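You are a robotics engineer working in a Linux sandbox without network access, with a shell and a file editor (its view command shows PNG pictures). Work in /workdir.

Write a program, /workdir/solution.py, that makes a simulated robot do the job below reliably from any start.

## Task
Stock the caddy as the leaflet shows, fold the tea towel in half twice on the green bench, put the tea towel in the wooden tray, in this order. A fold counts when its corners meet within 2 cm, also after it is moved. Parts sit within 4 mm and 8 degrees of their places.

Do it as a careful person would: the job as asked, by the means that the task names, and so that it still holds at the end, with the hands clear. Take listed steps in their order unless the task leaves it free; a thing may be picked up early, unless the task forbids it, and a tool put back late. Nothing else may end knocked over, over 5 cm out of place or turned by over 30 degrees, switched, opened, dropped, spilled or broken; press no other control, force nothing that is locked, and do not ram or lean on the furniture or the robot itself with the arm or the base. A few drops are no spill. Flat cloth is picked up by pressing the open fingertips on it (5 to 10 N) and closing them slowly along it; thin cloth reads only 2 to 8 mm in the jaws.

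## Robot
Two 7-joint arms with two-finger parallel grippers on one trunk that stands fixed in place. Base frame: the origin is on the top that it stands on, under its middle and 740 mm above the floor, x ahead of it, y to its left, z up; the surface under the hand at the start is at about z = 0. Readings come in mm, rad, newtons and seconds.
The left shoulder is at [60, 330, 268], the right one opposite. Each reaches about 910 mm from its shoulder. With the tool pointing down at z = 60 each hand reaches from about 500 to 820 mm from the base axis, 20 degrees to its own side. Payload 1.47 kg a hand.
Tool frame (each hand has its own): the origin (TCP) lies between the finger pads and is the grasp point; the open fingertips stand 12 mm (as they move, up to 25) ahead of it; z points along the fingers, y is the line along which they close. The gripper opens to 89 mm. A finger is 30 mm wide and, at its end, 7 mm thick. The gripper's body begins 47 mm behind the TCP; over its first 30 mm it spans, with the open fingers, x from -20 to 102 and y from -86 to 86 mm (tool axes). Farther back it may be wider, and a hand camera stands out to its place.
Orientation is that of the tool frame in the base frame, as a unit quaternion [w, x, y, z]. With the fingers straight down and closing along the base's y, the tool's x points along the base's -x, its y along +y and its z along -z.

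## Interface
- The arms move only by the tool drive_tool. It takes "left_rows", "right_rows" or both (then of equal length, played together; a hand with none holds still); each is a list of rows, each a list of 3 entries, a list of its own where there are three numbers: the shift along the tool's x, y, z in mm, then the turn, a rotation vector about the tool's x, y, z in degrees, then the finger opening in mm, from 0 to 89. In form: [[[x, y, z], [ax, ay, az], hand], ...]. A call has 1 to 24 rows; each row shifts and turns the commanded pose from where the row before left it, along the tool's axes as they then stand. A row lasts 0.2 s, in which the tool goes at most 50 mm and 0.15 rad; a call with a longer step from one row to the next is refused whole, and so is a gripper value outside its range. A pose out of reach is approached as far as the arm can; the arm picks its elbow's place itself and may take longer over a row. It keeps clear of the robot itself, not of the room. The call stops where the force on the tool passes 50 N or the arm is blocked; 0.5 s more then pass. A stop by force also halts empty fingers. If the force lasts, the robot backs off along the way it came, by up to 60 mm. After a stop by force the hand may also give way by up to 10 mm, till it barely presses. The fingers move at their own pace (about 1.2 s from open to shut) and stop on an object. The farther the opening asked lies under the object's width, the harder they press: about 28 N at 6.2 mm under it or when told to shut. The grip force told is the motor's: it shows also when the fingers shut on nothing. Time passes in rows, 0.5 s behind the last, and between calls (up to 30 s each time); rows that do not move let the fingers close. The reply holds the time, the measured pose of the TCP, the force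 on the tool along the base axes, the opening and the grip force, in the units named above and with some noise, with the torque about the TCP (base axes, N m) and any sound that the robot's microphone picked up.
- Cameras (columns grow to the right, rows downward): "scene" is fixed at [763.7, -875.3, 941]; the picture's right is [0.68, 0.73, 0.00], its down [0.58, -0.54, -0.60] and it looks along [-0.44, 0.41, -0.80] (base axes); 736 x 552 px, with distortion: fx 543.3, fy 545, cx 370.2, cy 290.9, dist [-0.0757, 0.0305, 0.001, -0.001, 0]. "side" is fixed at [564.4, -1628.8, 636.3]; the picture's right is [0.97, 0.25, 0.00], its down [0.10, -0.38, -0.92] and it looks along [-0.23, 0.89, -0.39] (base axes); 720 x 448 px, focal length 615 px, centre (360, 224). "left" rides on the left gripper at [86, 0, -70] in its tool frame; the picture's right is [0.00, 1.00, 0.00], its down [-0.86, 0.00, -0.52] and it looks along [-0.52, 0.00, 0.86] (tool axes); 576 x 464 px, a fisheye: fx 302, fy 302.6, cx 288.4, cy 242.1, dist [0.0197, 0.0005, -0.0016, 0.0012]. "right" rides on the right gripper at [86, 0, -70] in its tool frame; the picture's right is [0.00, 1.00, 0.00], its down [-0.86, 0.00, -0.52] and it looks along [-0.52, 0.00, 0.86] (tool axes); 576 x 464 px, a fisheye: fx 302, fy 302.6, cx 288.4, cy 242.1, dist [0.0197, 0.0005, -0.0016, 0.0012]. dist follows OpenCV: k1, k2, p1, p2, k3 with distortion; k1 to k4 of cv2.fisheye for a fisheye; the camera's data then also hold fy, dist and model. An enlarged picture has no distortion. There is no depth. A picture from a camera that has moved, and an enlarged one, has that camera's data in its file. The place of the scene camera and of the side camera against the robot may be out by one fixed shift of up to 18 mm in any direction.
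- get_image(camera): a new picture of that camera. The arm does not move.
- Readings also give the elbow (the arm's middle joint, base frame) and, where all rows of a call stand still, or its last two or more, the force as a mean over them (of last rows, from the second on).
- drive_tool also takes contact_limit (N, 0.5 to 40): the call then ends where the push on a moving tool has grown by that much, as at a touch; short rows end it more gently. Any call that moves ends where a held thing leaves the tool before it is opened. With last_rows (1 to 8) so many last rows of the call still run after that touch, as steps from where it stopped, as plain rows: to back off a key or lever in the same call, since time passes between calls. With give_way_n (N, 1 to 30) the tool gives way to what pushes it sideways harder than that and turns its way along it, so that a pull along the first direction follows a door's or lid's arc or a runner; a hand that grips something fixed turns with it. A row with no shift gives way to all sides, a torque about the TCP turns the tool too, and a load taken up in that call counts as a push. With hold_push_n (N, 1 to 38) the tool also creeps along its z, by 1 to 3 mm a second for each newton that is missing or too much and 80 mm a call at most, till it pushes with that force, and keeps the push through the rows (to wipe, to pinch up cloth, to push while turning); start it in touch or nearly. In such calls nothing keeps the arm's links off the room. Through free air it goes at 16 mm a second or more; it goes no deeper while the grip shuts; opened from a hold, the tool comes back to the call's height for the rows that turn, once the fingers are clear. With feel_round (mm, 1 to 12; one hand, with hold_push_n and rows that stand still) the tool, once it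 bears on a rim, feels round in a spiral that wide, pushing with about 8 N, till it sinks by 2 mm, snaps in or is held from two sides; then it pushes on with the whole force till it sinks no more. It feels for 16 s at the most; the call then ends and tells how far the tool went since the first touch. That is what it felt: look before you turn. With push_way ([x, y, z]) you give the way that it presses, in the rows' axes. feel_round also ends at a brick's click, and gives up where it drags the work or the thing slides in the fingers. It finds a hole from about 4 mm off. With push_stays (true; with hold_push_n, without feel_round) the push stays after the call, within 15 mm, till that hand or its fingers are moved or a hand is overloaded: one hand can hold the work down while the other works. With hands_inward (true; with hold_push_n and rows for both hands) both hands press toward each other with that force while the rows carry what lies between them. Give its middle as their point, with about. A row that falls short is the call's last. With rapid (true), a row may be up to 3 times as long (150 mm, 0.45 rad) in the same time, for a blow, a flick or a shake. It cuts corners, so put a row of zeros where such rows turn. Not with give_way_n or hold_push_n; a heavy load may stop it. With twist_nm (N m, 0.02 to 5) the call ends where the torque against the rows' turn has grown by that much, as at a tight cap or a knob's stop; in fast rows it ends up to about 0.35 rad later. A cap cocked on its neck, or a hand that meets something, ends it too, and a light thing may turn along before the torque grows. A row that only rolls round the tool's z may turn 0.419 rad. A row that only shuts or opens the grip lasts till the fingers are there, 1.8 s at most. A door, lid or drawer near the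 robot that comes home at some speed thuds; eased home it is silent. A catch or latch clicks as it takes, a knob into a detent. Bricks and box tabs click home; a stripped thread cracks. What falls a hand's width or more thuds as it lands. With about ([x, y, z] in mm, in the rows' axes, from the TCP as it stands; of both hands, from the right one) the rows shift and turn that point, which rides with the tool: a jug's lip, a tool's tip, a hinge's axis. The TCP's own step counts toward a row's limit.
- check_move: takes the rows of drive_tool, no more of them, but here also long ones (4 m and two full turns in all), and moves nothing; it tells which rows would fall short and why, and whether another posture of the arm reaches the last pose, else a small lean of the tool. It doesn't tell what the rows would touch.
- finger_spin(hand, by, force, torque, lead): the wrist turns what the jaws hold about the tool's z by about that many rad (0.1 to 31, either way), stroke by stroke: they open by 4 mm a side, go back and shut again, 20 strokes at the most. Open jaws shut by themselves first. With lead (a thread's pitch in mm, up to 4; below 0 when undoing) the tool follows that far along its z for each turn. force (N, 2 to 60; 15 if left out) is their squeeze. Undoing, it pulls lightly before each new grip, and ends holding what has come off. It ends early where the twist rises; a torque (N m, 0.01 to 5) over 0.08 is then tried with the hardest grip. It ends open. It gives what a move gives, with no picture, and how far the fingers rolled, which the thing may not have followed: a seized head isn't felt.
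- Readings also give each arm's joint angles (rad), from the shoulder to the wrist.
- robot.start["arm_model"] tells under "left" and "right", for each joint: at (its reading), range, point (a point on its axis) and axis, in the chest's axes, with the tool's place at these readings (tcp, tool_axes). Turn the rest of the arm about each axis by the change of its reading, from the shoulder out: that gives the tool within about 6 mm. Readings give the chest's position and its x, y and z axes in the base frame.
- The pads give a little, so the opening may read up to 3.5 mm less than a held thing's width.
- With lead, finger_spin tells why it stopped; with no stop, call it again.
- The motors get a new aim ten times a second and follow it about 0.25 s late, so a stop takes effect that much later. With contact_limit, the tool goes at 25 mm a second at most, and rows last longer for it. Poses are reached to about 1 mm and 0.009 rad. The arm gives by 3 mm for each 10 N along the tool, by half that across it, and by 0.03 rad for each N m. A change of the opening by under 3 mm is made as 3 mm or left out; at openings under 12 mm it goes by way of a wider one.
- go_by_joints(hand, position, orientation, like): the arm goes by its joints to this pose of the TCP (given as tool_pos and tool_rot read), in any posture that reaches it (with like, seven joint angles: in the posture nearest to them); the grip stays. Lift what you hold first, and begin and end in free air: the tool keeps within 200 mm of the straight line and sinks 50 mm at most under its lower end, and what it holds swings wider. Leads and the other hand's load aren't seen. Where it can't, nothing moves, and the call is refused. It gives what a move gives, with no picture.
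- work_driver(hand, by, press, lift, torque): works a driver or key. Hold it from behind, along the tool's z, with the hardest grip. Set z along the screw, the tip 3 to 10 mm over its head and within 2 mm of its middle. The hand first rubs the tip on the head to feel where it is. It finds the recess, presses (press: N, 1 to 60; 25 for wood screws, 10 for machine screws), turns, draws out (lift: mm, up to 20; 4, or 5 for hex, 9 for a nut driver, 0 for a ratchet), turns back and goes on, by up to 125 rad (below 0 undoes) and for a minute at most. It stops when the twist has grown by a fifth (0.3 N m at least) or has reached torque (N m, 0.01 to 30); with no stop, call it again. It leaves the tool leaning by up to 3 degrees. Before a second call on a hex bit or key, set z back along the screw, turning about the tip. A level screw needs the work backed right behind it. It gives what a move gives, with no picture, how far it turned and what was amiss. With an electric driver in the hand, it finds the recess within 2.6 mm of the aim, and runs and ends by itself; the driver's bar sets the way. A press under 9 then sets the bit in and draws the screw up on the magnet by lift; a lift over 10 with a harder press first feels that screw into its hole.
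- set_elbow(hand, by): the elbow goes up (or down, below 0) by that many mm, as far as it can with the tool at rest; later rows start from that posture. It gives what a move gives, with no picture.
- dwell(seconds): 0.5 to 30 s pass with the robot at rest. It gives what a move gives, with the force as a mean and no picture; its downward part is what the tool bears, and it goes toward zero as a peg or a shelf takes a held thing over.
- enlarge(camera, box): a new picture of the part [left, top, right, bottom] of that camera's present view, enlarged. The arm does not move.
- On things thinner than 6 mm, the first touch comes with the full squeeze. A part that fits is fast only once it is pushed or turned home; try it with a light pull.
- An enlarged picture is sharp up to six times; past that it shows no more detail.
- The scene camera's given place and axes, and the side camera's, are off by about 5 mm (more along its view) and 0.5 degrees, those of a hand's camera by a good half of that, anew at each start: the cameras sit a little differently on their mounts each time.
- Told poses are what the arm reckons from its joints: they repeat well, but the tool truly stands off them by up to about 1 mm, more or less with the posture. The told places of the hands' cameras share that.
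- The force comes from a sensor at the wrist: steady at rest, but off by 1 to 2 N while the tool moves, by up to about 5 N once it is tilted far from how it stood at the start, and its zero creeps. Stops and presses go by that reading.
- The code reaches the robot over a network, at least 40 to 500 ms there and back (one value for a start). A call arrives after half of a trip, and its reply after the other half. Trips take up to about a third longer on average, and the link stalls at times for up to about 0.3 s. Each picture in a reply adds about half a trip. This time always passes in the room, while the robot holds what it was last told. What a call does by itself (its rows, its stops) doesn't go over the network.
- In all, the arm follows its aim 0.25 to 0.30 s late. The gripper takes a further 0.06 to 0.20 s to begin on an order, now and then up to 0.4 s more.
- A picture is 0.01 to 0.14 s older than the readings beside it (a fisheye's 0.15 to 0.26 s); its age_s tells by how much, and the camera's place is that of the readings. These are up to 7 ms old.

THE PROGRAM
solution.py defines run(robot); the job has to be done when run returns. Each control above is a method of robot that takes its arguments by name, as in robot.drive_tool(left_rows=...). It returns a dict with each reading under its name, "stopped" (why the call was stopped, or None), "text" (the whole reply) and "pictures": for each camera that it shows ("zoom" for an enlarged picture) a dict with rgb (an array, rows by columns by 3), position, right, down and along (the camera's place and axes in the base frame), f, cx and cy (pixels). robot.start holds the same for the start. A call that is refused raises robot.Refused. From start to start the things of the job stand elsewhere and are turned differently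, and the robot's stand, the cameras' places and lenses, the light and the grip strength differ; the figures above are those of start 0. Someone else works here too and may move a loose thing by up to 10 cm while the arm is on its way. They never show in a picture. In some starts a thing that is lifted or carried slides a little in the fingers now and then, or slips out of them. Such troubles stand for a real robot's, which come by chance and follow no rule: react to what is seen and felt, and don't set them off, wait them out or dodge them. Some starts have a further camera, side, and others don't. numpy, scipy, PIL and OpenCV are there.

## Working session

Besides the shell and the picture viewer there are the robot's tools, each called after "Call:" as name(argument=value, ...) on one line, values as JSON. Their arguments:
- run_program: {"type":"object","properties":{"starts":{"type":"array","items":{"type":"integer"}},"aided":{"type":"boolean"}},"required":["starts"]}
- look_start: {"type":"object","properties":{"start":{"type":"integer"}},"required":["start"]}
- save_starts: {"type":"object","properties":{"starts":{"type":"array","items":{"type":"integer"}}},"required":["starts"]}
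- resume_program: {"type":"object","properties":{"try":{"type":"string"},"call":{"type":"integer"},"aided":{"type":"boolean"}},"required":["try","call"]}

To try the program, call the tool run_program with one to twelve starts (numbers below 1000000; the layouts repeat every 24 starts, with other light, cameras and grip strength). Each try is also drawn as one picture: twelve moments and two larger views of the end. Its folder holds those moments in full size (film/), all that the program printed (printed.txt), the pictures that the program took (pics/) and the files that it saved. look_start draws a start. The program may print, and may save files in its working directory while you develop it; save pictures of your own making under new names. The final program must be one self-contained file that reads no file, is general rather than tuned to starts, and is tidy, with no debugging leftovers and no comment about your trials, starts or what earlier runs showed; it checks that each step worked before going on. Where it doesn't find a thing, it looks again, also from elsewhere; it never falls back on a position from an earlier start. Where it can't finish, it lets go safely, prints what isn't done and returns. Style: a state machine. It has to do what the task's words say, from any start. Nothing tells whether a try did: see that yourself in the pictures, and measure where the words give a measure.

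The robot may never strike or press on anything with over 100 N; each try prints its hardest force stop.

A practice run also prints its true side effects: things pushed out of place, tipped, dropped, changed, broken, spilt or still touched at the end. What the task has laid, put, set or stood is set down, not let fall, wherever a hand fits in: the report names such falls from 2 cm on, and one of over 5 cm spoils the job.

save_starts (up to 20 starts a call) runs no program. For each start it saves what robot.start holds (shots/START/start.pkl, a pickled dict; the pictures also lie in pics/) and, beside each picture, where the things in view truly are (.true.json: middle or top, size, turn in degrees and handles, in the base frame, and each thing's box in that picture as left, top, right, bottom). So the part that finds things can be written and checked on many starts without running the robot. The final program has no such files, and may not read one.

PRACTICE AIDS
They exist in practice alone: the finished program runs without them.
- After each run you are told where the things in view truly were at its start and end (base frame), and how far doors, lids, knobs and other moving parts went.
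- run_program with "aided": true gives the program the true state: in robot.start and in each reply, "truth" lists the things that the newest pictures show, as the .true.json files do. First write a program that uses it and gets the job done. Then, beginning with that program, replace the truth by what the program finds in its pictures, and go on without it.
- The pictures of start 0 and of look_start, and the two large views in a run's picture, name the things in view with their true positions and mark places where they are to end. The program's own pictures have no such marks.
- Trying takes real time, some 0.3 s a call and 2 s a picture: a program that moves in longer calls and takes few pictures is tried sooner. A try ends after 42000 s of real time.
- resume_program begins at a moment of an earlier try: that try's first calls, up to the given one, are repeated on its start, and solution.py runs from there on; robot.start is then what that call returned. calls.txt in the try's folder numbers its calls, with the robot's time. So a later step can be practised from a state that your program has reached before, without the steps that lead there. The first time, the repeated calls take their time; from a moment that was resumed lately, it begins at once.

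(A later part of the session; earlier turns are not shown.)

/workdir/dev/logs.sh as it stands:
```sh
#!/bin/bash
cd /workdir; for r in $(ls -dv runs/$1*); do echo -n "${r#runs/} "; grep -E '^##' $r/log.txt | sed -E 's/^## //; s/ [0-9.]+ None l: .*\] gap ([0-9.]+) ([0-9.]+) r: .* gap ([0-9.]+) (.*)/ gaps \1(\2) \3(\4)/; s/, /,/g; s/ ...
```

Call:
run_program(starts=[0,1,2,4,6,7,8,12,13,14,16,18], aided=true)

```text
start 0: the program ran to its end; ended at 97 s after 37 calls; force stops 0; side effects: none; picture: runs/009_start0/film.png
truly, at the start (base frame, mm): paint caddy middle [183.0, -655.0, 23.0], turned 106.0 degrees; rinsing beaker middle [331.0, -815.0, 35.0], turned 63.0 degrees; purple paint bottle middle [430.0, -783.0, 50.0], turned 177.0 degrees; orange paint bottle middle [425.0, -700.0, 50.0], turned 159.0 degrees; black paint bottle middle [365.0, -703.0, 50.0], turned -179.0 degrees; stubby brush middle [392.0, -639.0, 22.0], turned 99.0 degrees; stubby brush middle [385.0, -597.0, 22.0], turned 99.0 degrees; stubby brush middle [378.0, -556.0, 22.0], turned 99.0 degrees; tea towel middle [300.0, -306.0, 1.0], its own corners [[449.0, -121.0, 1.0], [166.0, -119.0, 1.0], [157.0, -482.0, 1.0], [440.0, -485.0, 1.0]], 100% lying open; green bench top [170.0, -280.0, 0.0], turned 90.0 degrees; towel tray top [320.0, 10.0, 5.0], turned 90.0 degrees; leaflet middle [-30.0, -709.0, 133.0], turned 90.0 degrees; wooden tray middle [320.0, 10.0, 15.0], turned 90.0 degrees
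truly, at the end (base frame, mm): paint caddy middle [183.0, -655.0, 23.0], turned 106.0 degrees; rinsing beaker middle [331.0, -815.0, 35.0], turned 63.0 degrees; purple paint bottle middle [430.0, -783.0, 50.0], turned 177.0 degrees; orange paint bottle middle [425.0, -700.0, 50.0], turned 159.0 degrees; black paint bottle middle [365.0, -703.0, 50.0], turned -179.0 degrees; stubby brush middle [392.0, -639.0, 22.0], turned 99.0 degrees; stubby brush middle [385.0, -597.0, 22.0], turned 99.0 degrees; stubby brush middle [378.0, -556.0, 22.0], turned 99.0 degrees; tea towel middle [311.0, 10.0, 14.0], its own corners [[419.0, 10.0, 6.0], [372.0, -72.0, 6.0], [395.0, -79.0, 6.0], [372.0, -45.0, 6.0]], 29% lying open; green bench top [170.0, -280.0, 0.0], turned 90.0 degrees; towel tray top [320.0, 10.0, 5.0], turned 90.0 degrees; wooden tray middle [320.0, 10.0, 15.0], turned 90.0 degrees

start 1: the program ran to its end; ended at 89 s after 37 calls; force stops 0; side effects: none; picture: runs/009_start1/film.png
truly, at the start (base frame, mm): paint caddy middle [147.0, -657.0, 23.0], turned 92.0 degrees; rinsing beaker middle [303.0, -824.0, 35.0], turned 66.0 degrees; purple paint bottle middle [423.0, -820.0, 50.0], turned -157.0 degrees; orange paint bottle middle [456.0, -681.0, 50.0], turned -160.0 degrees; black paint bottle middle [254.0, -734.0, 50.0], turned -140.0 degrees; stubby brush middle [398.0, -617.0, 22.0], turned 79.0 degrees; stubby brush middle [406.0, -576.0, 22.0], turned 79.0 degrees; stubby brush middle [414.0, -534.0, 22.0], turned 79.0 degrees; tea towel middle [300.0, -306.0, 1.0], its own corners [[449.0, -121.0, 1.0], [166.0, -119.0, 1.0], [157.0, -482.0, 1.0], [441.0, -484.0, 1.0]], 100% lying open; green bench top [170.0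, -280.0, 0.0], turned 90.0 degrees; towel tray top [320.0, 10.0, 5.0], turned 90.0 degrees; wooden tray middle [320.0, 10.0, 15.0], turned 90.0 degrees; leaflet middle [-40.0, -644.0, 133.0], turned 94.0 degrees
truly, at the end (base frame, mm): paint caddy middle [147.0, -657.0, 23.0], turned 92.0 degrees; rinsing beaker middle [303.0, -824.0, 35.0], turned 66.0 degrees; purple paint bottle middle [423.0, -820.0, 50.0], turned -157.0 degrees; orange paint bottle middle [456.0, -681.0, 50.0], turned -160.0 degrees; black paint bottle middle [254.0, -734.0, 50.0], turned -140.0 degrees; stubby brush middle [398.0, -617.0, 22.0], turned 79.0 degrees; stubby brush middle [406.0, -576.0, 22.0], turned 79.0 degrees; stubby brush middle [414.0, -534.0, 22.0], turned 79.0 degrees; tea towel middle [319.0, 11.0, 16.0], its own corners [[377.0, -39.0, 6.0], [369.0, -75.0, 6.0], [392.0, -77.0, 6.0], [405.0, -39.0, 6.0]], 24% lying open; green bench top [170.0, -280.0, 0.0], turned 90.0 degrees; towel tray top [320.0, 10.0, 5.0], turned 90.0 degrees; wooden tray middle [320.0, 10.0, 15.0], turned 90.0 degrees; brush rest middle [416.0, -578.0, 12.0], turned 79.0 degrees

start 2: the program ran to its end; ended at 101 s after 37 calls; force stops 0; side effects: none; picture: runs/009_start2/film.png
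truly, at the start (base frame, mm): paint caddy middle [162.0, -681.0, 23.0], turned 90.0 degrees; rinsing beaker middle [330.0, -733.0, 35.0], turned 93.0 degrees; purple paint bottle middle [425.0, -835.0, 50.0], turned 171.0 degrees; orange paint bottle middle [474.0, -712.0, 50.0], turned -174.0 degrees; black paint bottle middle [265.0, -722.0, 50.0], turned -157.0 degrees; stubby brush middle [402.0, -619.0, 22.0], turned 110.0 degrees; stubby brush middle [388.0, -580.0, 22.0], turned 110.0 degrees; stubby brush middle [374.0, -540.0, 22.0], turned 110.0 degrees; tea towel middle [300.0, -306.0, 1.0], its own corners [[449.0, -121.0, 1.0], [166.0, -119.0, 1.0], [157.0, -482.0, 1.0], [440.0, -485.0, 1.0]], 100% lying open; green bench top [170.0, -280.0, 0.0], turned 90.0 degrees; towel tray top [320.0, 10.0, 5.0], turned 90.0 degrees; leaflet middle [-25.0, -631.0, 133.0], turned 86.0 degrees; wooden tray middle [320.0, 10.0, 15.0], turned 90.0 degrees; brush rest middle [397.0, -577.0, 12.0], turned 110.0 degrees
truly, at the end (base frame, mm): paint caddy middle [162.0, -681.0, 23.0], turned 90.0 degrees; rinsing beaker middle [330.0, -733.0, 35.0], turned 93.0 degrees; purple paint bottle middle [425.0, -835.0, 50.0], turned 171.0 degrees; orange paint bottle middle [474.0, -712.0, 50.0], turned -174.0 degrees; black paint bottle middle [265.0, -722.0, 50.0], turned -157.0 degrees; stubby brush middle [402.0, -619.0, 22.0], turned 110.0 degrees; stubby brush middle [388.0, -580.0, 22.0], turned 110.0 degrees; stubby brush middle [374.0, -540.0, 22.0], turned 110.0 degrees; tea towel middle [316.0, 13.0, 16.0], its own corners [[377.0, -42.0, 6.0], [386.0, -70.0, 6.0], [394.0, -66.0, 12.0], [396.0, -36.0, 10.0]], 25% lying open; green bench top [170.0, -280.0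, 0.0], turned 90.0 degrees; towel tray top [320.0, 10.0, 5.0], turned 90.0 degrees; wooden tray middle [320.0, 10.0, 15.0], turned 90.0 degrees; brush rest middle [397.0, -577.0, 12.0], turned 110.0 degrees

start 4: the program ran to its end; ended at 89 s after 37 calls; force stops 0; side effects: none; picture: runs/009_start4/film.png
truly, at the start (base frame, mm): paint caddy middle [155.0, -664.0, 23.0], turned 78.0 degrees; rinsing beaker middle [307.0, -774.0, 35.0], turned 100.0 degrees; purple paint bottle middle [331.0, -856.0, 50.0], turned -142.0 degrees; orange paint bottle middle [398.0, -725.0, 50.0], turned -159.0 degrees; black paint bottle middle [317.0, -693.0, 50.0], turned 168.0 degrees; stubby brush middle [431.0, -611.0, 22.0], turned 112.0 degrees; stubby brush middle [416.0, -572.0, 22.0], turned 112.0 degrees; stubby brush middle [401.0, -533.0, 22.0], turned 112.0 degrees; tea towel middle [300.0, -306.0, 1.0], its own corners [[449.0, -121.0, 1.0], [166.0, -119.0, 1.0], [157.0, -482.0, 1.0], [441.0, -484.0, 1.0]], 100% lying open; green bench top [170.0, -280.0, 0.0], turned 90.0 degrees; towel tray top [320.0, 10.0, 5.0], turned 90.0 degrees; leaflet middle [-37.0, -630.0, 133.0], turned 90.0 degrees; wooden tray middle [320.0, 10.0, 15.0], turned 90.0 degrees
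truly, at the end (base frame, mm): paint caddy middle [155.0, -664.0, 23.0], turned 78.0 degrees; rinsing beaker middle [307.0, -774.0, 35.0], turned 100.0 degrees; purple paint bottle middle [331.0, -856.0, 50.0], turned -142.0 degrees; orange paint bottle middle [398.0, -725.0, 50.0], turned -159.0 degrees; black paint bottle middle [317.0, -693.0, 50.0], turned 168.0 degrees; stubby brush middle [431.0, -611.0, 22.0], turned 112.0 degrees; stubby brush middle [416.0, -572.0, 22.0], turned 112.0 degrees; stubby brush middle [401.0, -533.0, 22.0], turned 112.0 degrees; tea towel middle [312.0, 10.0, 17.0], its own corners [[390.0, -31.0, 6.0], [374.0, -65.0, 6.0], [382.0, -71.0, 6.0], [393.0, -39.0, 7.0]], 22% lying open; green bench top [170.0, -280.0, 0.0], turned 90.0 degrees; towel tray top [320.0, 10.0, 5.0], turned 90.0 degrees; wooden tray middle [320.0, 10.0, 15.0], turned 90.0 degrees; brush rest middle [426.0, -569.0, 12.0], turned 112.0 degrees

start 6: the program ran to its end; ended at 97 s after 37 calls; force stops 0; side effects: none; picture: runs/009_start6/film.png
truly, at the start (base frame, mm): paint caddy middle [143.0, -642.0, 23.0], turned 84.0 degrees; rinsing beaker middle [298.0, -745.0, 35.0], turned 74.0 degrees; purple paint bottle middle [330.0, -871.0, 50.0], turned -179.0 degrees; orange paint bottle middle [451.0, -732.0, 50.0], turned -169.0 degrees; black paint bottle middle [381.0, -713.0, 50.0], turned -158.0 degrees; stubby brush middle [391.0, -611.0, 22.0], turned 57.0 degrees; stubby brush middle [414.0, -576.0, 22.0], turned 57.0 degrees; stubby brush middle [437.0, -541.0, 22.0], turned 57.0 degrees; tea towel middle [300.0, -306.0, 1.0], its own corners [[449.0, -121.0, 1.0], [166.0, -119.0, 1.0], [157.0, -482.0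, 1.0], [440.0, -485.0, 1.0]], 100% lying open; green bench top [170.0, -280.0, 0.0], turned 90.0 degrees; towel tray top [320.0, 10.0, 5.0], turned 90.0 degrees; leaflet middle [-59.0, -673.0, 133.0], turned 89.0 degrees; wooden tray middle [320.0, 10.0, 15.0], turned 90.0 degrees
truly, at the end (base frame, mm): paint caddy middle [143.0, -642.0, 23.0], turned 84.0 degrees; rinsing beaker middle [298.0, -745.0, 35.0], turned 74.0 degrees; purple paint bottle middle [330.0, -871.0, 50.0], turned -179.0 degrees; orange paint bottle middle [451.0, -732.0, 50.0], turned -169.0 degrees; black paint bottle middle [381.0, -713.0, 50.0], turned -158.0 degrees; stubby brush middle [391.0, -611.0, 22.0], turned 57.0 degrees; stubby brush middle [414.0, -576.0, 22.0], turned 57.0 degrees; stubby brush middle [437.0, -541.0, 22.0], turned 57.0 degrees; tea towel middle [299.0, 4.0, 13.0], its own corners [[378.0, -65.0, 6.0], [336.0, -79.0, 26.0], [383.0, -75.0, 7.0], [377.0, -61.0, 8.0]], 28% lying open; green bench top [170.0, -280.0, 0.0], turned 90.0 degrees; towel tray top [320.0, 10.0, 5.0], turned 90.0 degrees; wooden tray middle [320.0, 10.0, 15.0], turned 90.0 degrees; brush rest middle [422.0, -582.0, 12.0], turned 57.0 degrees

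start 7: the program crashed; ended at 121 s after 28 calls; force stops 1, the hardest at 59 N; side effects: drying towel is still touched; picture: runs/009_start7/film.png
truly, at the start (base frame, mm): paint caddy middle [219.0, -618.0, 23.0], turned 92.0 degrees; rinsing beaker middle [310.0, -783.0, 35.0], turned 95.0 degrees; purple paint bottle middle [396.0, -845.0, 50.0], turned 180.0 degrees; orange paint bottle middle [417.0, -736.0, 50.0], turned 161.0 degrees; black paint bottle middle [352.0, -685.0, 50.0], turned 157.0 degrees; stubby brush middle [406.0, -604.0, 22.0], turned 65.0 degrees; stubby brush middle [424.0, -566.0, 22.0], turned 65.0 degrees; stubby brush middle [442.0, -528.0, 22.0], turned 65.0 degrees; tea towel middle [300.0, -306.0, 1.0], its own corners [[449.0, -121.0, 1.0], [166.0, -119.0, 1.0], [157.0, -482.0, 1.0], [441.0, -484.0, 1.0]], 100% lying open; green bench top [170.0, -280.0, 0.0], turned 90.0 degrees; towel tray top [320.0, 10.0, 5.0], turned 90.0 degrees; leaflet middle [-28.0, -660.0, 133.0], turned 89.0 degrees; wooden tray middle [320.0, 10.0, 15.0], turned 90.0 degrees
truly, at the end (base frame, mm): paint caddy middle [219.0, -618.0, 23.0], turned 92.0 degrees; rinsing beaker middle [310.0, -783.0, 35.0], turned 95.0 degrees; purple paint bottle middle [396.0, -845.0, 50.0], turned 180.0 degrees; orange paint bottle middle [417.0, -736.0, 50.0], turned 161.0 degrees; black paint bottle middle [352.0, -685.0, 50.0], turned 157.0 degrees; stubby brush middle [406.0, -604.0, 22.0], turned 65.0 degrees; stubby brush middle [424.0, -566.0, 22.0], turned 65.0 degrees; stubby brush middle [442.0, -528.0, 22.0], turned 65.0 degrees; tea towel middle [378.0, -173.0, 11.0], its own corners [[464.0, -218.0, 2.0], [410.0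, -277.0, 2.0], [431.0, -255.0, 1.0], [468.0, -191.0, 1.0]], 22% lying open; green bench top [170.0, -280.0, 0.0], turned 90.0 degrees; towel tray top [320.0, 10.0, 5.0], turned 90.0 degrees; wooden tray middle [320.0, 10.0, 15.0], turned 90.0 degrees; brush rest middle [433.0, -571.0, 12.0], turned 65.0 degrees
Traceback (most recent call last):
  File "solution.py", line 179, in run
    still(b, both, [g3]*3+list(np.linspace(g3,0,10))+[0]*2, hold_push_n=push, tag='## pinch')
    ~~~~~^^^^^^^^^^^^^^^^^^^^^^^^^^^^^^^^^^^^^^^^^^^^^^^^^^^^^^^^^^^^^^^^^^^^^^^^^^^^^^^^^^^^
  File "solution.py", line 91, in still
    b.last = b.r.drive_tool(**{h+'_rows': [[[0,0,0],[0,0,0],float(g)] for g in gaps] for h in hs}, **kw)
             ~~~~~~~~~~~~~~^^^^^^^^^^^^^^^^^^^^^^^^^^^^^^^^^^^^^^^^^^^^^^^^^^^^^^^^^^^^^^^^^^^^^^^^^^^^^
Refused: the controller broke the call off; the robot may have moved

start 8: the program ran to its end; ended at 96 s after 37 calls; force stops 0; side effects: none; picture: runs/009_start8/film.png
truly, at the start (base frame, mm): paint caddy middle [135.0, -666.0, 23.0], turned 89.0 degrees; rinsing beaker middle [273.0, -841.0, 35.0], turned 100.0 degrees; purple paint bottle middle [371.0, -847.0, 50.0], turned -162.0 degrees; orange paint bottle middle [477.0, -713.0, 50.0], turned -169.0 degrees; black paint bottle middle [267.0, -733.0, 50.0], turned -160.0 degrees; stubby brush middle [357.0, -630.0, 22.0], turned 94.0 degrees; stubby brush middle [354.0, -589.0, 22.0], turned 94.0 degrees; stubby brush middle [352.0, -547.0, 22.0], turned 94.0 degrees; tea towel middle [300.0, -306.0, 1.0], its own corners [[449.0, -121.0, 1.0], [166.0, -119.0, 1.0], [157.0, -482.0, 1.0], [440.0, -485.0, 1.0]], 100% lying open; green bench top [170.0, -280.0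, 0.0], turned 90.0 degrees; towel tray top [320.0, 10.0, 5.0], turned 90.0 degrees; leaflet middle [-57.0, -667.0, 133.0], turned 88.0 degrees; wooden tray middle [320.0, 10.0, 15.0], turned 90.0 degrees
truly, at the end (base frame, mm): paint caddy middle [135.0, -666.0, 23.0], turned 89.0 degrees; rinsing beaker middle [273.0, -841.0, 35.0], turned 100.0 degrees; purple paint bottle middle [371.0, -847.0, 50.0], turned -162.0 degrees; orange paint bottle middle [477.0, -713.0, 50.0], turned -169.0 degrees; black paint bottle middle [267.0, -733.0, 50.0], turned -160.0 degrees; stubby brush middle [357.0, -630.0, 22.0], turned 94.0 degrees; stubby brush middle [354.0, -589.0, 22.0], turned 94.0 degrees; stubby brush middle [352.0, -547.0, 22.0], turned 94.0 degrees; tea towel middle [298.0, 9.0, 16.0], its own corners [[389.0, -21.0, 6.0], [363.0, -49.0, 8.0], [381.0, -67.0, 6.0], [391.0, -32.0, 6.0]], 25% lying open; green bench top [170.0, -280.0, 0.0], turned 90.0 degrees; towel tray top [320.0, 10.0, 5.0], turned 90.0 degrees; wooden tray middle [320.0, 10.0, 15.0], turned 90.0 degrees

start 12: the program ran to its end; ended at 88 s after 37 calls; force stops 0; side effects: none; picture: runs/009_start12/film.png
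truly, at the start (base frame, mm): paint caddy middle [203.0, -634.0, 23.0], turned 96.0 degrees; rinsing beaker middle [382.0, -751.0, 35.0], turned 69.0 degrees; purple paint bottle middle [334.0, -856.0, 50.0], turned -148.0 degrees; orange paint bottle middle [454.0, -737.0, 50.0], turned -162.0 degrees; black paint bottle middle [311.0, -682.0, 50.0], turned -144.0 degrees; stubby brush middle [451.0, -624.0, 22.0], turned 123.0 degrees; stubby brush middle [428.0, -589.0, 22.0], turned 123.0 degrees; stubby brush middle [405.0, -553.0, 22.0], turned 123.0 degrees; tea towel middle [300.0, -306.0, 1.0], its own corners [[449.0, -121.0, 1.0], [166.0, -119.0, 1.0], [157.0, -482.0, 1.0], [440.0, -485.0, 1.0]], 100% lying open; green bench top [170.0, -280.0, 0.0], turned 90.0 degrees; towel tray top [320.0, 10.0, 5.0], turned 90.0 degrees; leaflet middle [-49.0, -621.0, 133.0], turned 87.0 degrees; wooden tray middle [320.0, 10.0, 15.0], turned 90.0 degrees
truly, at the end (base frame, mm): paint caddy middle [203.0, -634.0, 23.0], turned 96.0 degrees; rinsing beaker middle [382.0, -751.0, 35.0], turned 69.0 degrees; purple paint bottle middle [334.0, -856.0, 50.0], turned -148.0 degrees; orange paint bottle middle [454.0, -737.0, 50.0], turned -162.0 degrees; black paint bottle middle [311.0, -682.0, 50.0], turned -144.0 degrees; stubby brush middle [451.0, -624.0, 22.0], turned 123.0 degrees; stubby brush middle [428.0, -589.0, 22.0], turned 123.0 degrees; stubby brush middle [405.0, -553.0, 22.0], turned 123.0 degrees; tea towel middle [298.0, 12.0, 14.0], its own corners [[409.0, -12.0, 6.0], [366.0, -53.0, 6.0], [385.0, -55.0, 6.0], [407.0, -5.0, 8.0]], 28% lying open; green bench top [170.0, -280.0, 0.0], turned 90.0 degrees; towel tray top [320.0, 10.0, 5.0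], turned 90.0 degrees; wooden tray middle [320.0, 10.0, 15.0], turned 90.0 degrees; brush rest middle [437.0, -584.0, 12.0], turned 123.0 degrees

start 13: the program ran to its end; ended at 116 s after 37 calls; force stops 1, the hardest at 55 N; side effects: none; picture: runs/009_start13/film.png
truly, at the start (base frame, mm): paint caddy middle [226.0, -684.0, 23.0], turned 94.0 degrees; rinsing beaker middle [336.0, -772.0, 35.0], turned 97.0 degrees; purple paint bottle middle [461.0, -800.0, 50.0], turned 158.0 degrees; orange paint bottle middle [388.0, -683.0, 50.0], turned 170.0 degrees; black paint bottle middle [334.0, -698.0, 50.0], turned -171.0 degrees; stubby brush middle [422.0, -604.0, 22.0], turned 95.0 degrees; stubby brush middle [418.0, -562.0, 22.0], turned 95.0 degrees; stubby brush middle [415.0, -520.0, 22.0], turned 95.0 degrees; tea towel middle [300.0, -306.0, 1.0], its own corners [[449.0, -121.0, 1.0], [166.0, -119.0, 1.0], [157.0, -482.0, 1.0], [441.0, -484.0, 1.0]], 100% lying open; green bench top [170.0, -280.0, 0.0], turned 90.0 degrees; towel tray top [320.0, 10.0, 5.0], turned 90.0 degrees; leaflet middle [28.0, -632.0, 133.0], turned 85.0 degrees; wooden tray middle [320.0, 10.0, 15.0], turned 90.0 degrees
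truly, at the end (base frame, mm): paint caddy middle [226.0, -684.0, 23.0], turned 94.0 degrees; rinsing beaker middle [336.0, -772.0, 35.0], turned 97.0 degrees; purple paint bottle middle [461.0, -800.0, 50.0], turned 158.0 degrees; orange paint bottle middle [388.0, -683.0, 50.0], turned 170.0 degrees; black paint bottle middle [334.0, -698.0, 50.0], turned -171.0 degrees; stubby brush middle [422.0, -604.0, 22.0], turned 95.0 degrees; stubby brush middle [418.0, -562.0, 22.0], turned 95.0 degrees; stubby brush middle [415.0, -520.0, 22.0], turned 95.0 degrees; tea towel middle [286.0, 12.0, 15.0], its own corners [[359.0, -61.0, 6.0], [304.0, -79.0, 17.0], [386.0, -50.0, 6.0], [382.0, -33.0, 6.0]], 29% lying open; green bench top [170.0, -280.0, 0.0], turned 90.0 degrees; towel tray top [320.0, 10.0, 5.0], turned 90.0 degrees; wooden tray middle [320.0, 10.0, 15.0], turned 90.0 degrees; brush rest middle [428.0, -562.0, 12.0], turned 95.0 degrees

start 14: the program ran to its end; ended at 88 s after 37 calls; force stops 0; side effects: none; picture: runs/009_start14/film.png
truly, at the start (base frame, mm): paint caddy middle [169.0, -638.0, 23.0], turned 72.0 degrees; rinsing beaker middle [205.0, -842.0, 35.0], turned 52.0 degrees; purple paint bottle middle [400.0, -802.0, 50.0], turned 161.0 degrees; orange paint bottle middle [447.0, -728.0, 50.0], turned -178.0 degrees; black paint bottle middle [311.0, -707.0, 50.0], turned 155.0 degrees; stubby brush middle [382.0, -618.0, 22.0], turned 68.0 degrees; stubby brush middle [398.0, -579.0, 22.0], turned 68.0 degrees; stubby brush middle [414.0, -540.0, 22.0], turned 68.0 degrees; tea towel middle [300.0, -306.0, 1.0], its own corners [[449.0, -121.0, 1.0], [166.0, -119.0, 1.0], [157.0, -482.0, 1.0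], [441.0, -484.0, 1.0]], 100% lying open; green bench top [170.0, -280.0, 0.0], turned 90.0 degrees; towel tray top [320.0, 10.0, 5.0], turned 90.0 degrees; leaflet middle [-52.0, -625.0, 133.0], turned 90.0 degrees; wooden tray middle [320.0, 10.0, 15.0], turned 90.0 degrees
truly, at the end (base frame, mm): paint caddy middle [169.0, -638.0, 23.0], turned 72.0 degrees; rinsing beaker middle [205.0, -842.0, 35.0], turned 52.0 degrees; purple paint bottle middle [400.0, -802.0, 50.0], turned 161.0 degrees; orange paint bottle middle [447.0, -728.0, 50.0], turned -178.0 degrees; black paint bottle middle [311.0, -707.0, 50.0], turned 155.0 degrees; stubby brush middle [382.0, -618.0, 22.0], turned 68.0 degrees; stubby brush middle [398.0, -579.0, 22.0], turned 68.0 degrees; stubby brush middle [414.0, -540.0, 22.0], turned 68.0 degrees; tea towel middle [313.0, 5.0, 12.0], its own corners [[393.0, -66.0, 6.0], [360.0, -76.0, 8.0], [392.0, -79.0, 6.0], [385.0, -77.0, 7.0]], 27% lying open; green bench top [170.0, -280.0, 0.0], turned 90.0 degrees; towel tray top [320.0, 10.0, 5.0], turned 90.0 degrees; wooden tray middle [320.0, 10.0, 15.0], turned 90.0 degrees

start 16: the program ran to its end; ended at 91 s after 37 calls; force stops 0; side effects: none; picture: runs/009_start16/film.png
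truly, at the start (base frame, mm): paint caddy middle [212.0, -659.0, 23.0], turned 92.0 degrees; rinsing beaker middle [323.0, -823.0, 35.0], turned 84.0 degrees; purple paint bottle middle [414.0, -818.0, 50.0], turned -161.0 degrees; orange paint bottle middle [439.0, -722.0, 50.0], turned 141.0 degrees; black paint bottle middle [322.0, -684.0, 50.0], turned 158.0 degrees; stubby brush middle [394.0, -626.0, 22.0], turned 101.0 degrees; stubby brush middle [386.0, -585.0, 22.0], turned 101.0 degrees; stubby brush middle [377.0, -544.0, 22.0], turned 101.0 degrees; tea towel middle [300.0, -306.0, 1.0], its own corners [[449.0, -121.0, 1.0], [166.0, -119.0, 1.0], [157.0, -482.0, 1.0], [440.0, -485.0, 1.0]], 100% lying open; green bench top [170.0, -280.0, 0.0], turned 90.0 degrees; towel tray top [320.0, 10.0, 5.0], turned 90.0 degrees; leaflet middle [7.0, -716.0, 133.0], turned 81.0 degrees; wooden tray middle [320.0, 10.0, 15.0], turned 90.0 degrees; brush rest middle [396.0, -583.0, 12.0], turned 101.0 degrees
truly, at the end (base frame, mm): paint caddy middle [212.0, -659.0, 23.0], turned 92.0 degrees; rinsing beaker middle [323.0, -823.0, 35.0], turned 84.0 degrees; purple paint bottle middle [414.0, -818.0, 50.0], turned -161.0 degrees; orange paint bottle middle [439.0, -722.0, 50.0], turned 141.0 degrees; black paint bottle middle [322.0, -684.0, 50.0], turned 158.0 degrees; stubby brush middle [394.0, -626.0, 22.0], turned 101.0 degrees; stubby brush middle [386.0, -585.0, 22.0], turned 101.0 degrees; stubby brush middle [377.0, -544.0, 22.0], turned 101.0 degrees; tea towel middle [294.0, 8.0, 12.0], its own corners [[376.0, -47.0, 6.0], [324.0, -79.0, 25.0], [386.0, -70.0, 6.0], [381.0, -55.0, 7.0]], 29% lying open; green bench top [170.0, -280.0, 0.0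], turned 90.0 degrees; towel tray top [320.0, 10.0, 5.0], turned 90.0 degrees; wooden tray middle [320.0, 10.0, 15.0], turned 90.0 degrees

start 18: the program ran to its end; ended at 100 s after 37 calls; force stops 0; side effects: none; picture: runs/009_start18/film.png
truly, at the start (base frame, mm): paint caddy middle [149.0, -662.0, 23.0], turned 84.0 degrees; rinsing beaker middle [266.0, -755.0, 35.0], turned 94.0 degrees; purple paint bottle middle [439.0, -791.0, 50.0], turned 161.0 degrees; orange paint bottle middle [408.0, -718.0, 50.0], turned -157.0 degrees; black paint bottle middle [262.0, -633.0, 50.0], turned 177.0 degrees; stubby brush middle [373.0, -627.0, 22.0], turned 77.0 degrees; stubby brush middle [382.0, -586.0, 22.0], turned 77.0 degrees; stubby brush middle [392.0, -545.0, 22.0], turned 77.0 degrees; tea towel middle [300.0, -306.0, 1.0], its own corners [[449.0, -121.0, 1.0], [166.0, -119.0, 1.0], [157.0, -482.0, 1.0], [440.0, -485.0, 1.0]], 100% lying open; green bench top [170.0, -280.0, 0.0], turned 90.0 degrees; towel tray top [320.0, 10.0, 5.0], turned 90.0 degrees; leaflet middle [-36.0, -620.0, 133.0], turned 89.0 degrees; wooden tray middle [320.0, 10.0, 15.0], turned 90.0 degrees; brush rest middle [392.0, -588.0, 12.0], turned 77.0 degrees
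truly, at the end (base frame, mm): paint caddy middle [149.0, -662.0, 23.0], turned 84.0 degrees; rinsing beaker middle [266.0, -755.0, 35.0], turned 94.0 degrees; purple paint bottle middle [439.0, -791.0, 50.0], turned 161.0 degrees; orange paint bottle middle [408.0, -718.0, 50.0], turned -157.0 degrees; black paint bottle middle [262.0, -633.0, 50.0], turned 177.0 degrees; stubby brush middle [373.0, -627.0, 22.0], turned 77.0 degrees; stubby brush middle [382.0, -586.0, 22.0], turned 77.0 degrees; stubby brush middle [392.0, -545.0, 22.0], turned 77.0 degrees; tea towel middle [288.0, 9.0, 14.0], its own corners [[383.0, -13.0, 6.0], [331.0, -73.0, 6.0], [371.0, -79.0, 6.0], [380.0, -43.0, 6.0]], 29% lying open; green bench top [170.0, -280.0, 0.0], turned 90.0 degrees; towel tray top [320.0, 10.0, 5.0], turned 90.0 degrees; wooden tray middle [320.0, 10.0, 15.0], turned 90.0 degrees
```

```bash
cd /workdir; X='^(fold1|C )' dev/logs.sh 009 | awk '/^pinched/{n++; if(n%2==1) next} {print}' | sed 's/d01.*max/max/'
```

```text
009_start0 variant (70,10,'on',70)
   rel [(-53,188,1),(-77,173,1),(-67,-185,1),(-63,-175,1)]
pinch gaps 6.3(3.4) 3.5(28.0)
   rel [(-41,161,1),(-68,147,1),(-68,-153,2),(-59,-148,1)]
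hang gaps 3.5(28.6) 3.1(27.8)
hang [[483,-206,21],[485,-265,54],[499,-268,52],[485,-262,56]] max 71 top 229.0
fold2 [[472,-196,1],[448,-259,1],[474,-269,1],[468,-254,1]] max 73 top 33.0
pinch gaps 5.2(20.1) 7.3(24.2)
pinched [[469,-181,1],[430,-260,1],[445,-272,1],[444,-253,1]] max 94 top 45.0
hang gaps 4.9(19.0) 5.2(18.8)
hang [[432,-5,94],[402,-66,131],[419,-68,115],[414,-46,122]] max 77 top 262.0
tray [[419,10,6],[372,-72,6],[395,-79,6],[372,-45,6]] max 95 top 53.0
009_start1 variant (70,6,'on',70)
   rel [(-53,189,1),(-76,173,1),(-67,-188,1),(-62,-174,1)]
pinch gaps 3.6(25.9) 6.0(3.5)
   rel [(-58,157,1),(-84,139,1),(-67,-154,1),(-53,-151,1)]
hang gaps 3.6(25.7) 5.7(2.9)
hang [[477,-232,30],[488,-256,50],[497,-264,46],[488,-232,34]] max 41 top 220.0
fold2 [[459,-224,1],[445,-260,1],[477,-262,1],[486,-224,1]] max 55 top 26.0
pinch gaps 6.9(15.2) 5.1(26.7)
pinched [[436,-224,1],[427,-263,1],[446,-264,1],[461,-224,1]] max 52 top 35.0
hang gaps 6.3(14.3) 5.1(27.2)
hang [[404,-29,105],[415,-72,130],[420,-66,124],[431,-46,116]] max 51 top 252.0
tray [[377,-39,6],[369,-75,6],[392,-77,6],[405,-39,6]] max 51 top 46.0
009_start2 variant (70,15,'on',70)
   rel [(-59,186,1),(-72,175,1),(-69,-185,2),(-63,-176,1)]
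pinch gaps 4.0(22.2) 3.2(23.6)
   rel [(-32,159,1),(-46,146,1),(-67,-151,2),(-57,-147,1)]
hang gaps 3.5(21.7) 3.2(22.7)
hang [[477,-230,33],[472,-259,55],[498,-247,49],[491,-230,48]] max 37 top 229.0
fold2 [[451,-233,1],[452,-255,1],[476,-249,1],[473,-229,2]] max 33 top 31.0
pinch gaps 8.5(27.7) 5.2(19.1)
pinched [[433,-232,1],[432,-262,1],[443,-250,6],[449,-227,14]] max 41 top 38.0
hang gaps 5.5(21.8) 4.8(17.8)
hang [[391,-35,102],[402,-69,116],[422,-61,113],[414,-32,107]] max 42 top 254.0
tray [[377,-42,6],[386,-70,6],[394,-66,12],[396,-36,10]] max 36 top 42.0
009_start4 variant (80,10,'on',80)
   rel [(-52,188,1),(-77,175,1),(-69,-188,1),(-61,-176,1)]
pinch gaps 8.1(3.0) 12.3(26.2)
   rel [(-47,152,1),(-73,138,1),(-70,-154,1),(-62,-142,1)]
hang gaps 4.8(25.6) 5.3(5.7)
hang [[478,-231,46],[483,-264,63],[495,-256,51],[489,-227,44]] max 42 top 234.0
fold2 [[463,-230,1],[434,-265,1],[471,-257,1],[475,-226,1]] max 57 top 30.0
pinch gaps 7.6(19.9) 6.4(20.7)
pinched [[440,-230,1],[411,-266,1],[433,-264,1],[445,-231,3]] max 49 top 39.0
hang gaps 5.9(15.6) 6.4(20.8)
hang [[422,-28,116],[429,-62,132],[434,-69,130],[425,-36,119]] max 45 top 255.0
tray [[390,-31,6],[374,-65,6],[382,-71,6],[393,-39,7]] max 41 top 52.0
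009_start6 variant (80,6,'off',80)
   rel [(-54,188,1),(-76,173,1),(-67,-186,1),(-63,-175,1)]
pinch gaps 3.6(27.7) 4.8(27.7)
   rel [(-54,149,1),(-78,133,1),(-65,-151,2),(-60,-140,1)]
hang gaps 3.6(27.8) 4.1(27.8)
hang [[484,-237,47],[477,-265,66],[506,-254,51],[499,-243,55]] max 35 top 229.0
fold2 [[460,-235,1],[417,-267,3],[473,-254,3],[464,-240,3]] max 57 top 33.0
pinch gaps 8.9(2.9) 7.9(22.1)
pinched [[432,-233,1],[389,-269,2],[438,-254,1],[434,-238,2]] max 56 top 45.0
hang gaps 4.1(19.4) 5.3(27.9)
hang [[423,-61,98],[423,-92,139],[438,-69,101],[429,-57,105]] max 51 top 259.0
tray [[378,-65,6],[336,-79,26],[383,-75,7],[377,-61,8]] max 51 top 34.0
009_start7 variant (80,15,'on',80)
   rel [(-55,188,1),(-74,175,1),(-66,-187,1),(-62,-176,1)]
pinch 67.4 stopped in row 12 (right hand): the force on the tool passed its limit at 59 N (the readings are from after the stop); the commanded pose i
   rel [(-57,144,1),(-78,125,1),(-71,-152,2),(-58,-151,1)]
hang gaps 3.6(25.8) 5.2(4.0)
hang [[503,-225,44],[490,-248,59],[556,-226,61],[509,-235,63]] max 70 top 246.0
fold2 [[468,-213,1],[449,-268,1],[471,-242,1],[472,-183,1]] max 88 top 36.0
009_start8 variant (88,10,'on',88)
   rel [(-62,185,1),(-70,177,1),(-69,-186,2),(-63,-176,1)]
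pinch gaps 8.4(22.4) 10.8(19.6)
pinched [[223,-183,1],[224,-196,2],[349,-452,2],[353,-441,1]] max 297 top 32.0
   rel [(-56,150,1),(-61,138,2),(-63,-147,2),(-54,-139,1)]
hang gaps 4.0(27.5) 5.6(4.8)
hang [[477,-235,47],[486,-250,64],[498,-259,57],[490,-243,54]] max 33 top 229.0
fold2 [[438,-224,1],[434,-241,2],[464,-254,1],[464,-228,1]] max 40 top 30.0
pinch gaps 6.8(24.0) 6.4(27.7)
hang gaps 6.8(24.2) 6.0(28.2)
hang [[425,-17,124],[425,-47,145],[432,-61,132],[429,-30,124]] max 45 top 265.0
tray [[389,-21,6],[363,-49,8],[381,-67,6],[391,-32,6]] max 47 top 48.0
009_start12 variant (88,6,'off',70)
   rel [(-65,185,1),(-67,176,2),(-67,-185,2),(-65,-176,1)]
pinch gaps 6.4(15.9) 10.8(27.6)
pinched [[218,-186,1],[223,-197,3],[359,-447,2],[362,-441,1]] max 297 top 35.0
   rel [(-58,148,1),(-59,135,3),(-51,-149,2),(-46,-145,1)]
hang gaps 3.6(27.8) 10.0(28.1)
hang [[484,-203,21],[486,-251,61],[503,-238,49],[493,-211,28]] max 63 top 228.0
fold2 [[483,-199,1],[431,-251,2],[469,-237,1],[484,-206,2]] max 74 top 29.0
pinch gaps 6.4(22.0) 6.4(28.0)
hang gaps 6.0(21.4) 6.0(27.0)
hang [[430,-20,75],[415,-53,104],[437,-55,102],[430,-12,78]] max 51 top 249.0
tray [[409,-12,6],[366,-53,6],[385,-55,6],[407,-5,8]] max 63 top 37.0
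009_start13 variant (88,15,'off',88)
   rel [(-53,188,1),(-77,174,1),(-66,-186,1),(-64,-175,1)]
pinch 63.4 stopped in row 9 (right hand): the force on the tool passed its limit at 55 N (the readings are from after the stop); the commanded pose is
pinched [[248,-189,1],[234,-218,1],[345,-445,1],[347,-433,1]] max 274 top 38.0
   rel [(-47,131,1),(-72,110,1),(-63,-143,1),(-56,-133,1)]
hang gaps 6.0(18.6) 2.7(28.1)
hang [[486,-246,49],[484,-265,68],[499,-238,42],[496,-226,48]] max 45 top 232.0
fold2 [[453,-234,1],[416,-266,3],[475,-231,1],[454,-218,3]] max 69 top 34.0
pinch gaps 6.5(18.5) 6.8(20.8)
hang gaps 5.3(27.7) 6.5(19.3)
hang [[415,-59,114],[420,-88,141],[421,-50,100],[417,-34,102]] max 67 top 263.0
tray [[359,-61,6],[304,-79,17],[386,-50,6],[382,-33,6]] max 91 top 37.0
009_start14 variant (70,10,'off',60)
   rel [(-66,185,1),(-67,176,3),(-68,-184,2),(-66,-176,1)]
pinch gaps 8.4(22.6) 3.8(26.1)
pinched [[213,-177,1],[217,-188,3],[341,-458,2],[338,-454,1]] max 309 top 29.0
   rel [(-58,158,1),(-60,147,3),(-73,-150,2),(-73,-145,1)]
hang gaps 3.5(8.9) 3.8(25.5)
hang [[486,-216,40],[477,-228,51],[506,-262,51],[501,-259,53]] max 51 top 227.0
fold2 [[458,-229,1],[436,-234,1],[459,-269,2],[453,-267,1]] max 42 top 29.0
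pinch gaps 7.3(21.4) 7.7(15.5)
hang gaps 3.8(25.5) 5.2(26.3)
hang [[399,-58,83],[413,-69,103],[422,-75,91],[412,-69,95]] max 30 top 256.0
tray [[393,-66,6],[360,-76,8],[392,-79,6],[385,-77,7]] max 35 top 38.0
009_start16 variant (80,10,'off',70)
   rel [(-53,188,1),(-77,174,1),(-68,-186,1),(-61,-175,1)]
pinch gaps 3.9(23.9) 8.1(4.2)
pinched [[236,-171,1],[219,-195,1],[348,-453,1],[351,-440,1]] max 303 top 31.0
   rel [(-49,151,1),(-74,136,1),(-66,-152,1),(-58,-142,1)]
hang gaps 3.9(23.9) 5.3(27.8)
hang [[474,-235,45],[477,-269,64],[490,-255,49],[485,-236,47]] max 39 top 227.0
fold2 [[459,-232,1],[430,-262,2],[471,-250,1],[467,-232,2]] max 48 top 32.0
pinch gaps 4.4(18.5) 5.5(18.0)
hang gaps 4.4(17.6) 5.3(17.2)
hang [[414,-40,99],[404,-85,133],[424,-65,98],[418,-49,101]] max 57 top 258.0
tray [[376,-47,6],[324,-79,25],[386,-70,6],[381,-55,7]] max 65 top 36.0
009_start18 variant (88,10,'off',80)
   rel [(-62,186,1),(-66,177,2),(-66,-186,2),(-62,-178,1)]
pinch gaps 4.4(27.3) 10.8(23.7)
pinched [[237,-168,1],[236,-181,2],[340,-446,2],[344,-439,1]] max 296 top 33.0
   rel [(-55,149,1),(-61,137,2),(-67,-147,2),(-61,-142,1)]
hang gaps 4.4(27.1) 10.0(23.3)
hang [[480,-201,26],[480,-255,64],[504,-243,50],[484,-202,36]] max 66 top 230.0
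fold2 [[472,-201,1],[421,-255,1],[460,-252,1],[473,-199,2]] max 76 top 40.0
pinch gaps 4.4(27.1) 6.8(16.1)
hang gaps 4.4(26.7) 6.4(15.8)
hang [[428,-9,102],[405,-68,146],[428,-74,116],[429,-37,109]] max 77 top 266.0
tray [[383,-13,6],[331,-73,6],[371,-79,6],[380,-43,6]] max 79 top 38.0
```

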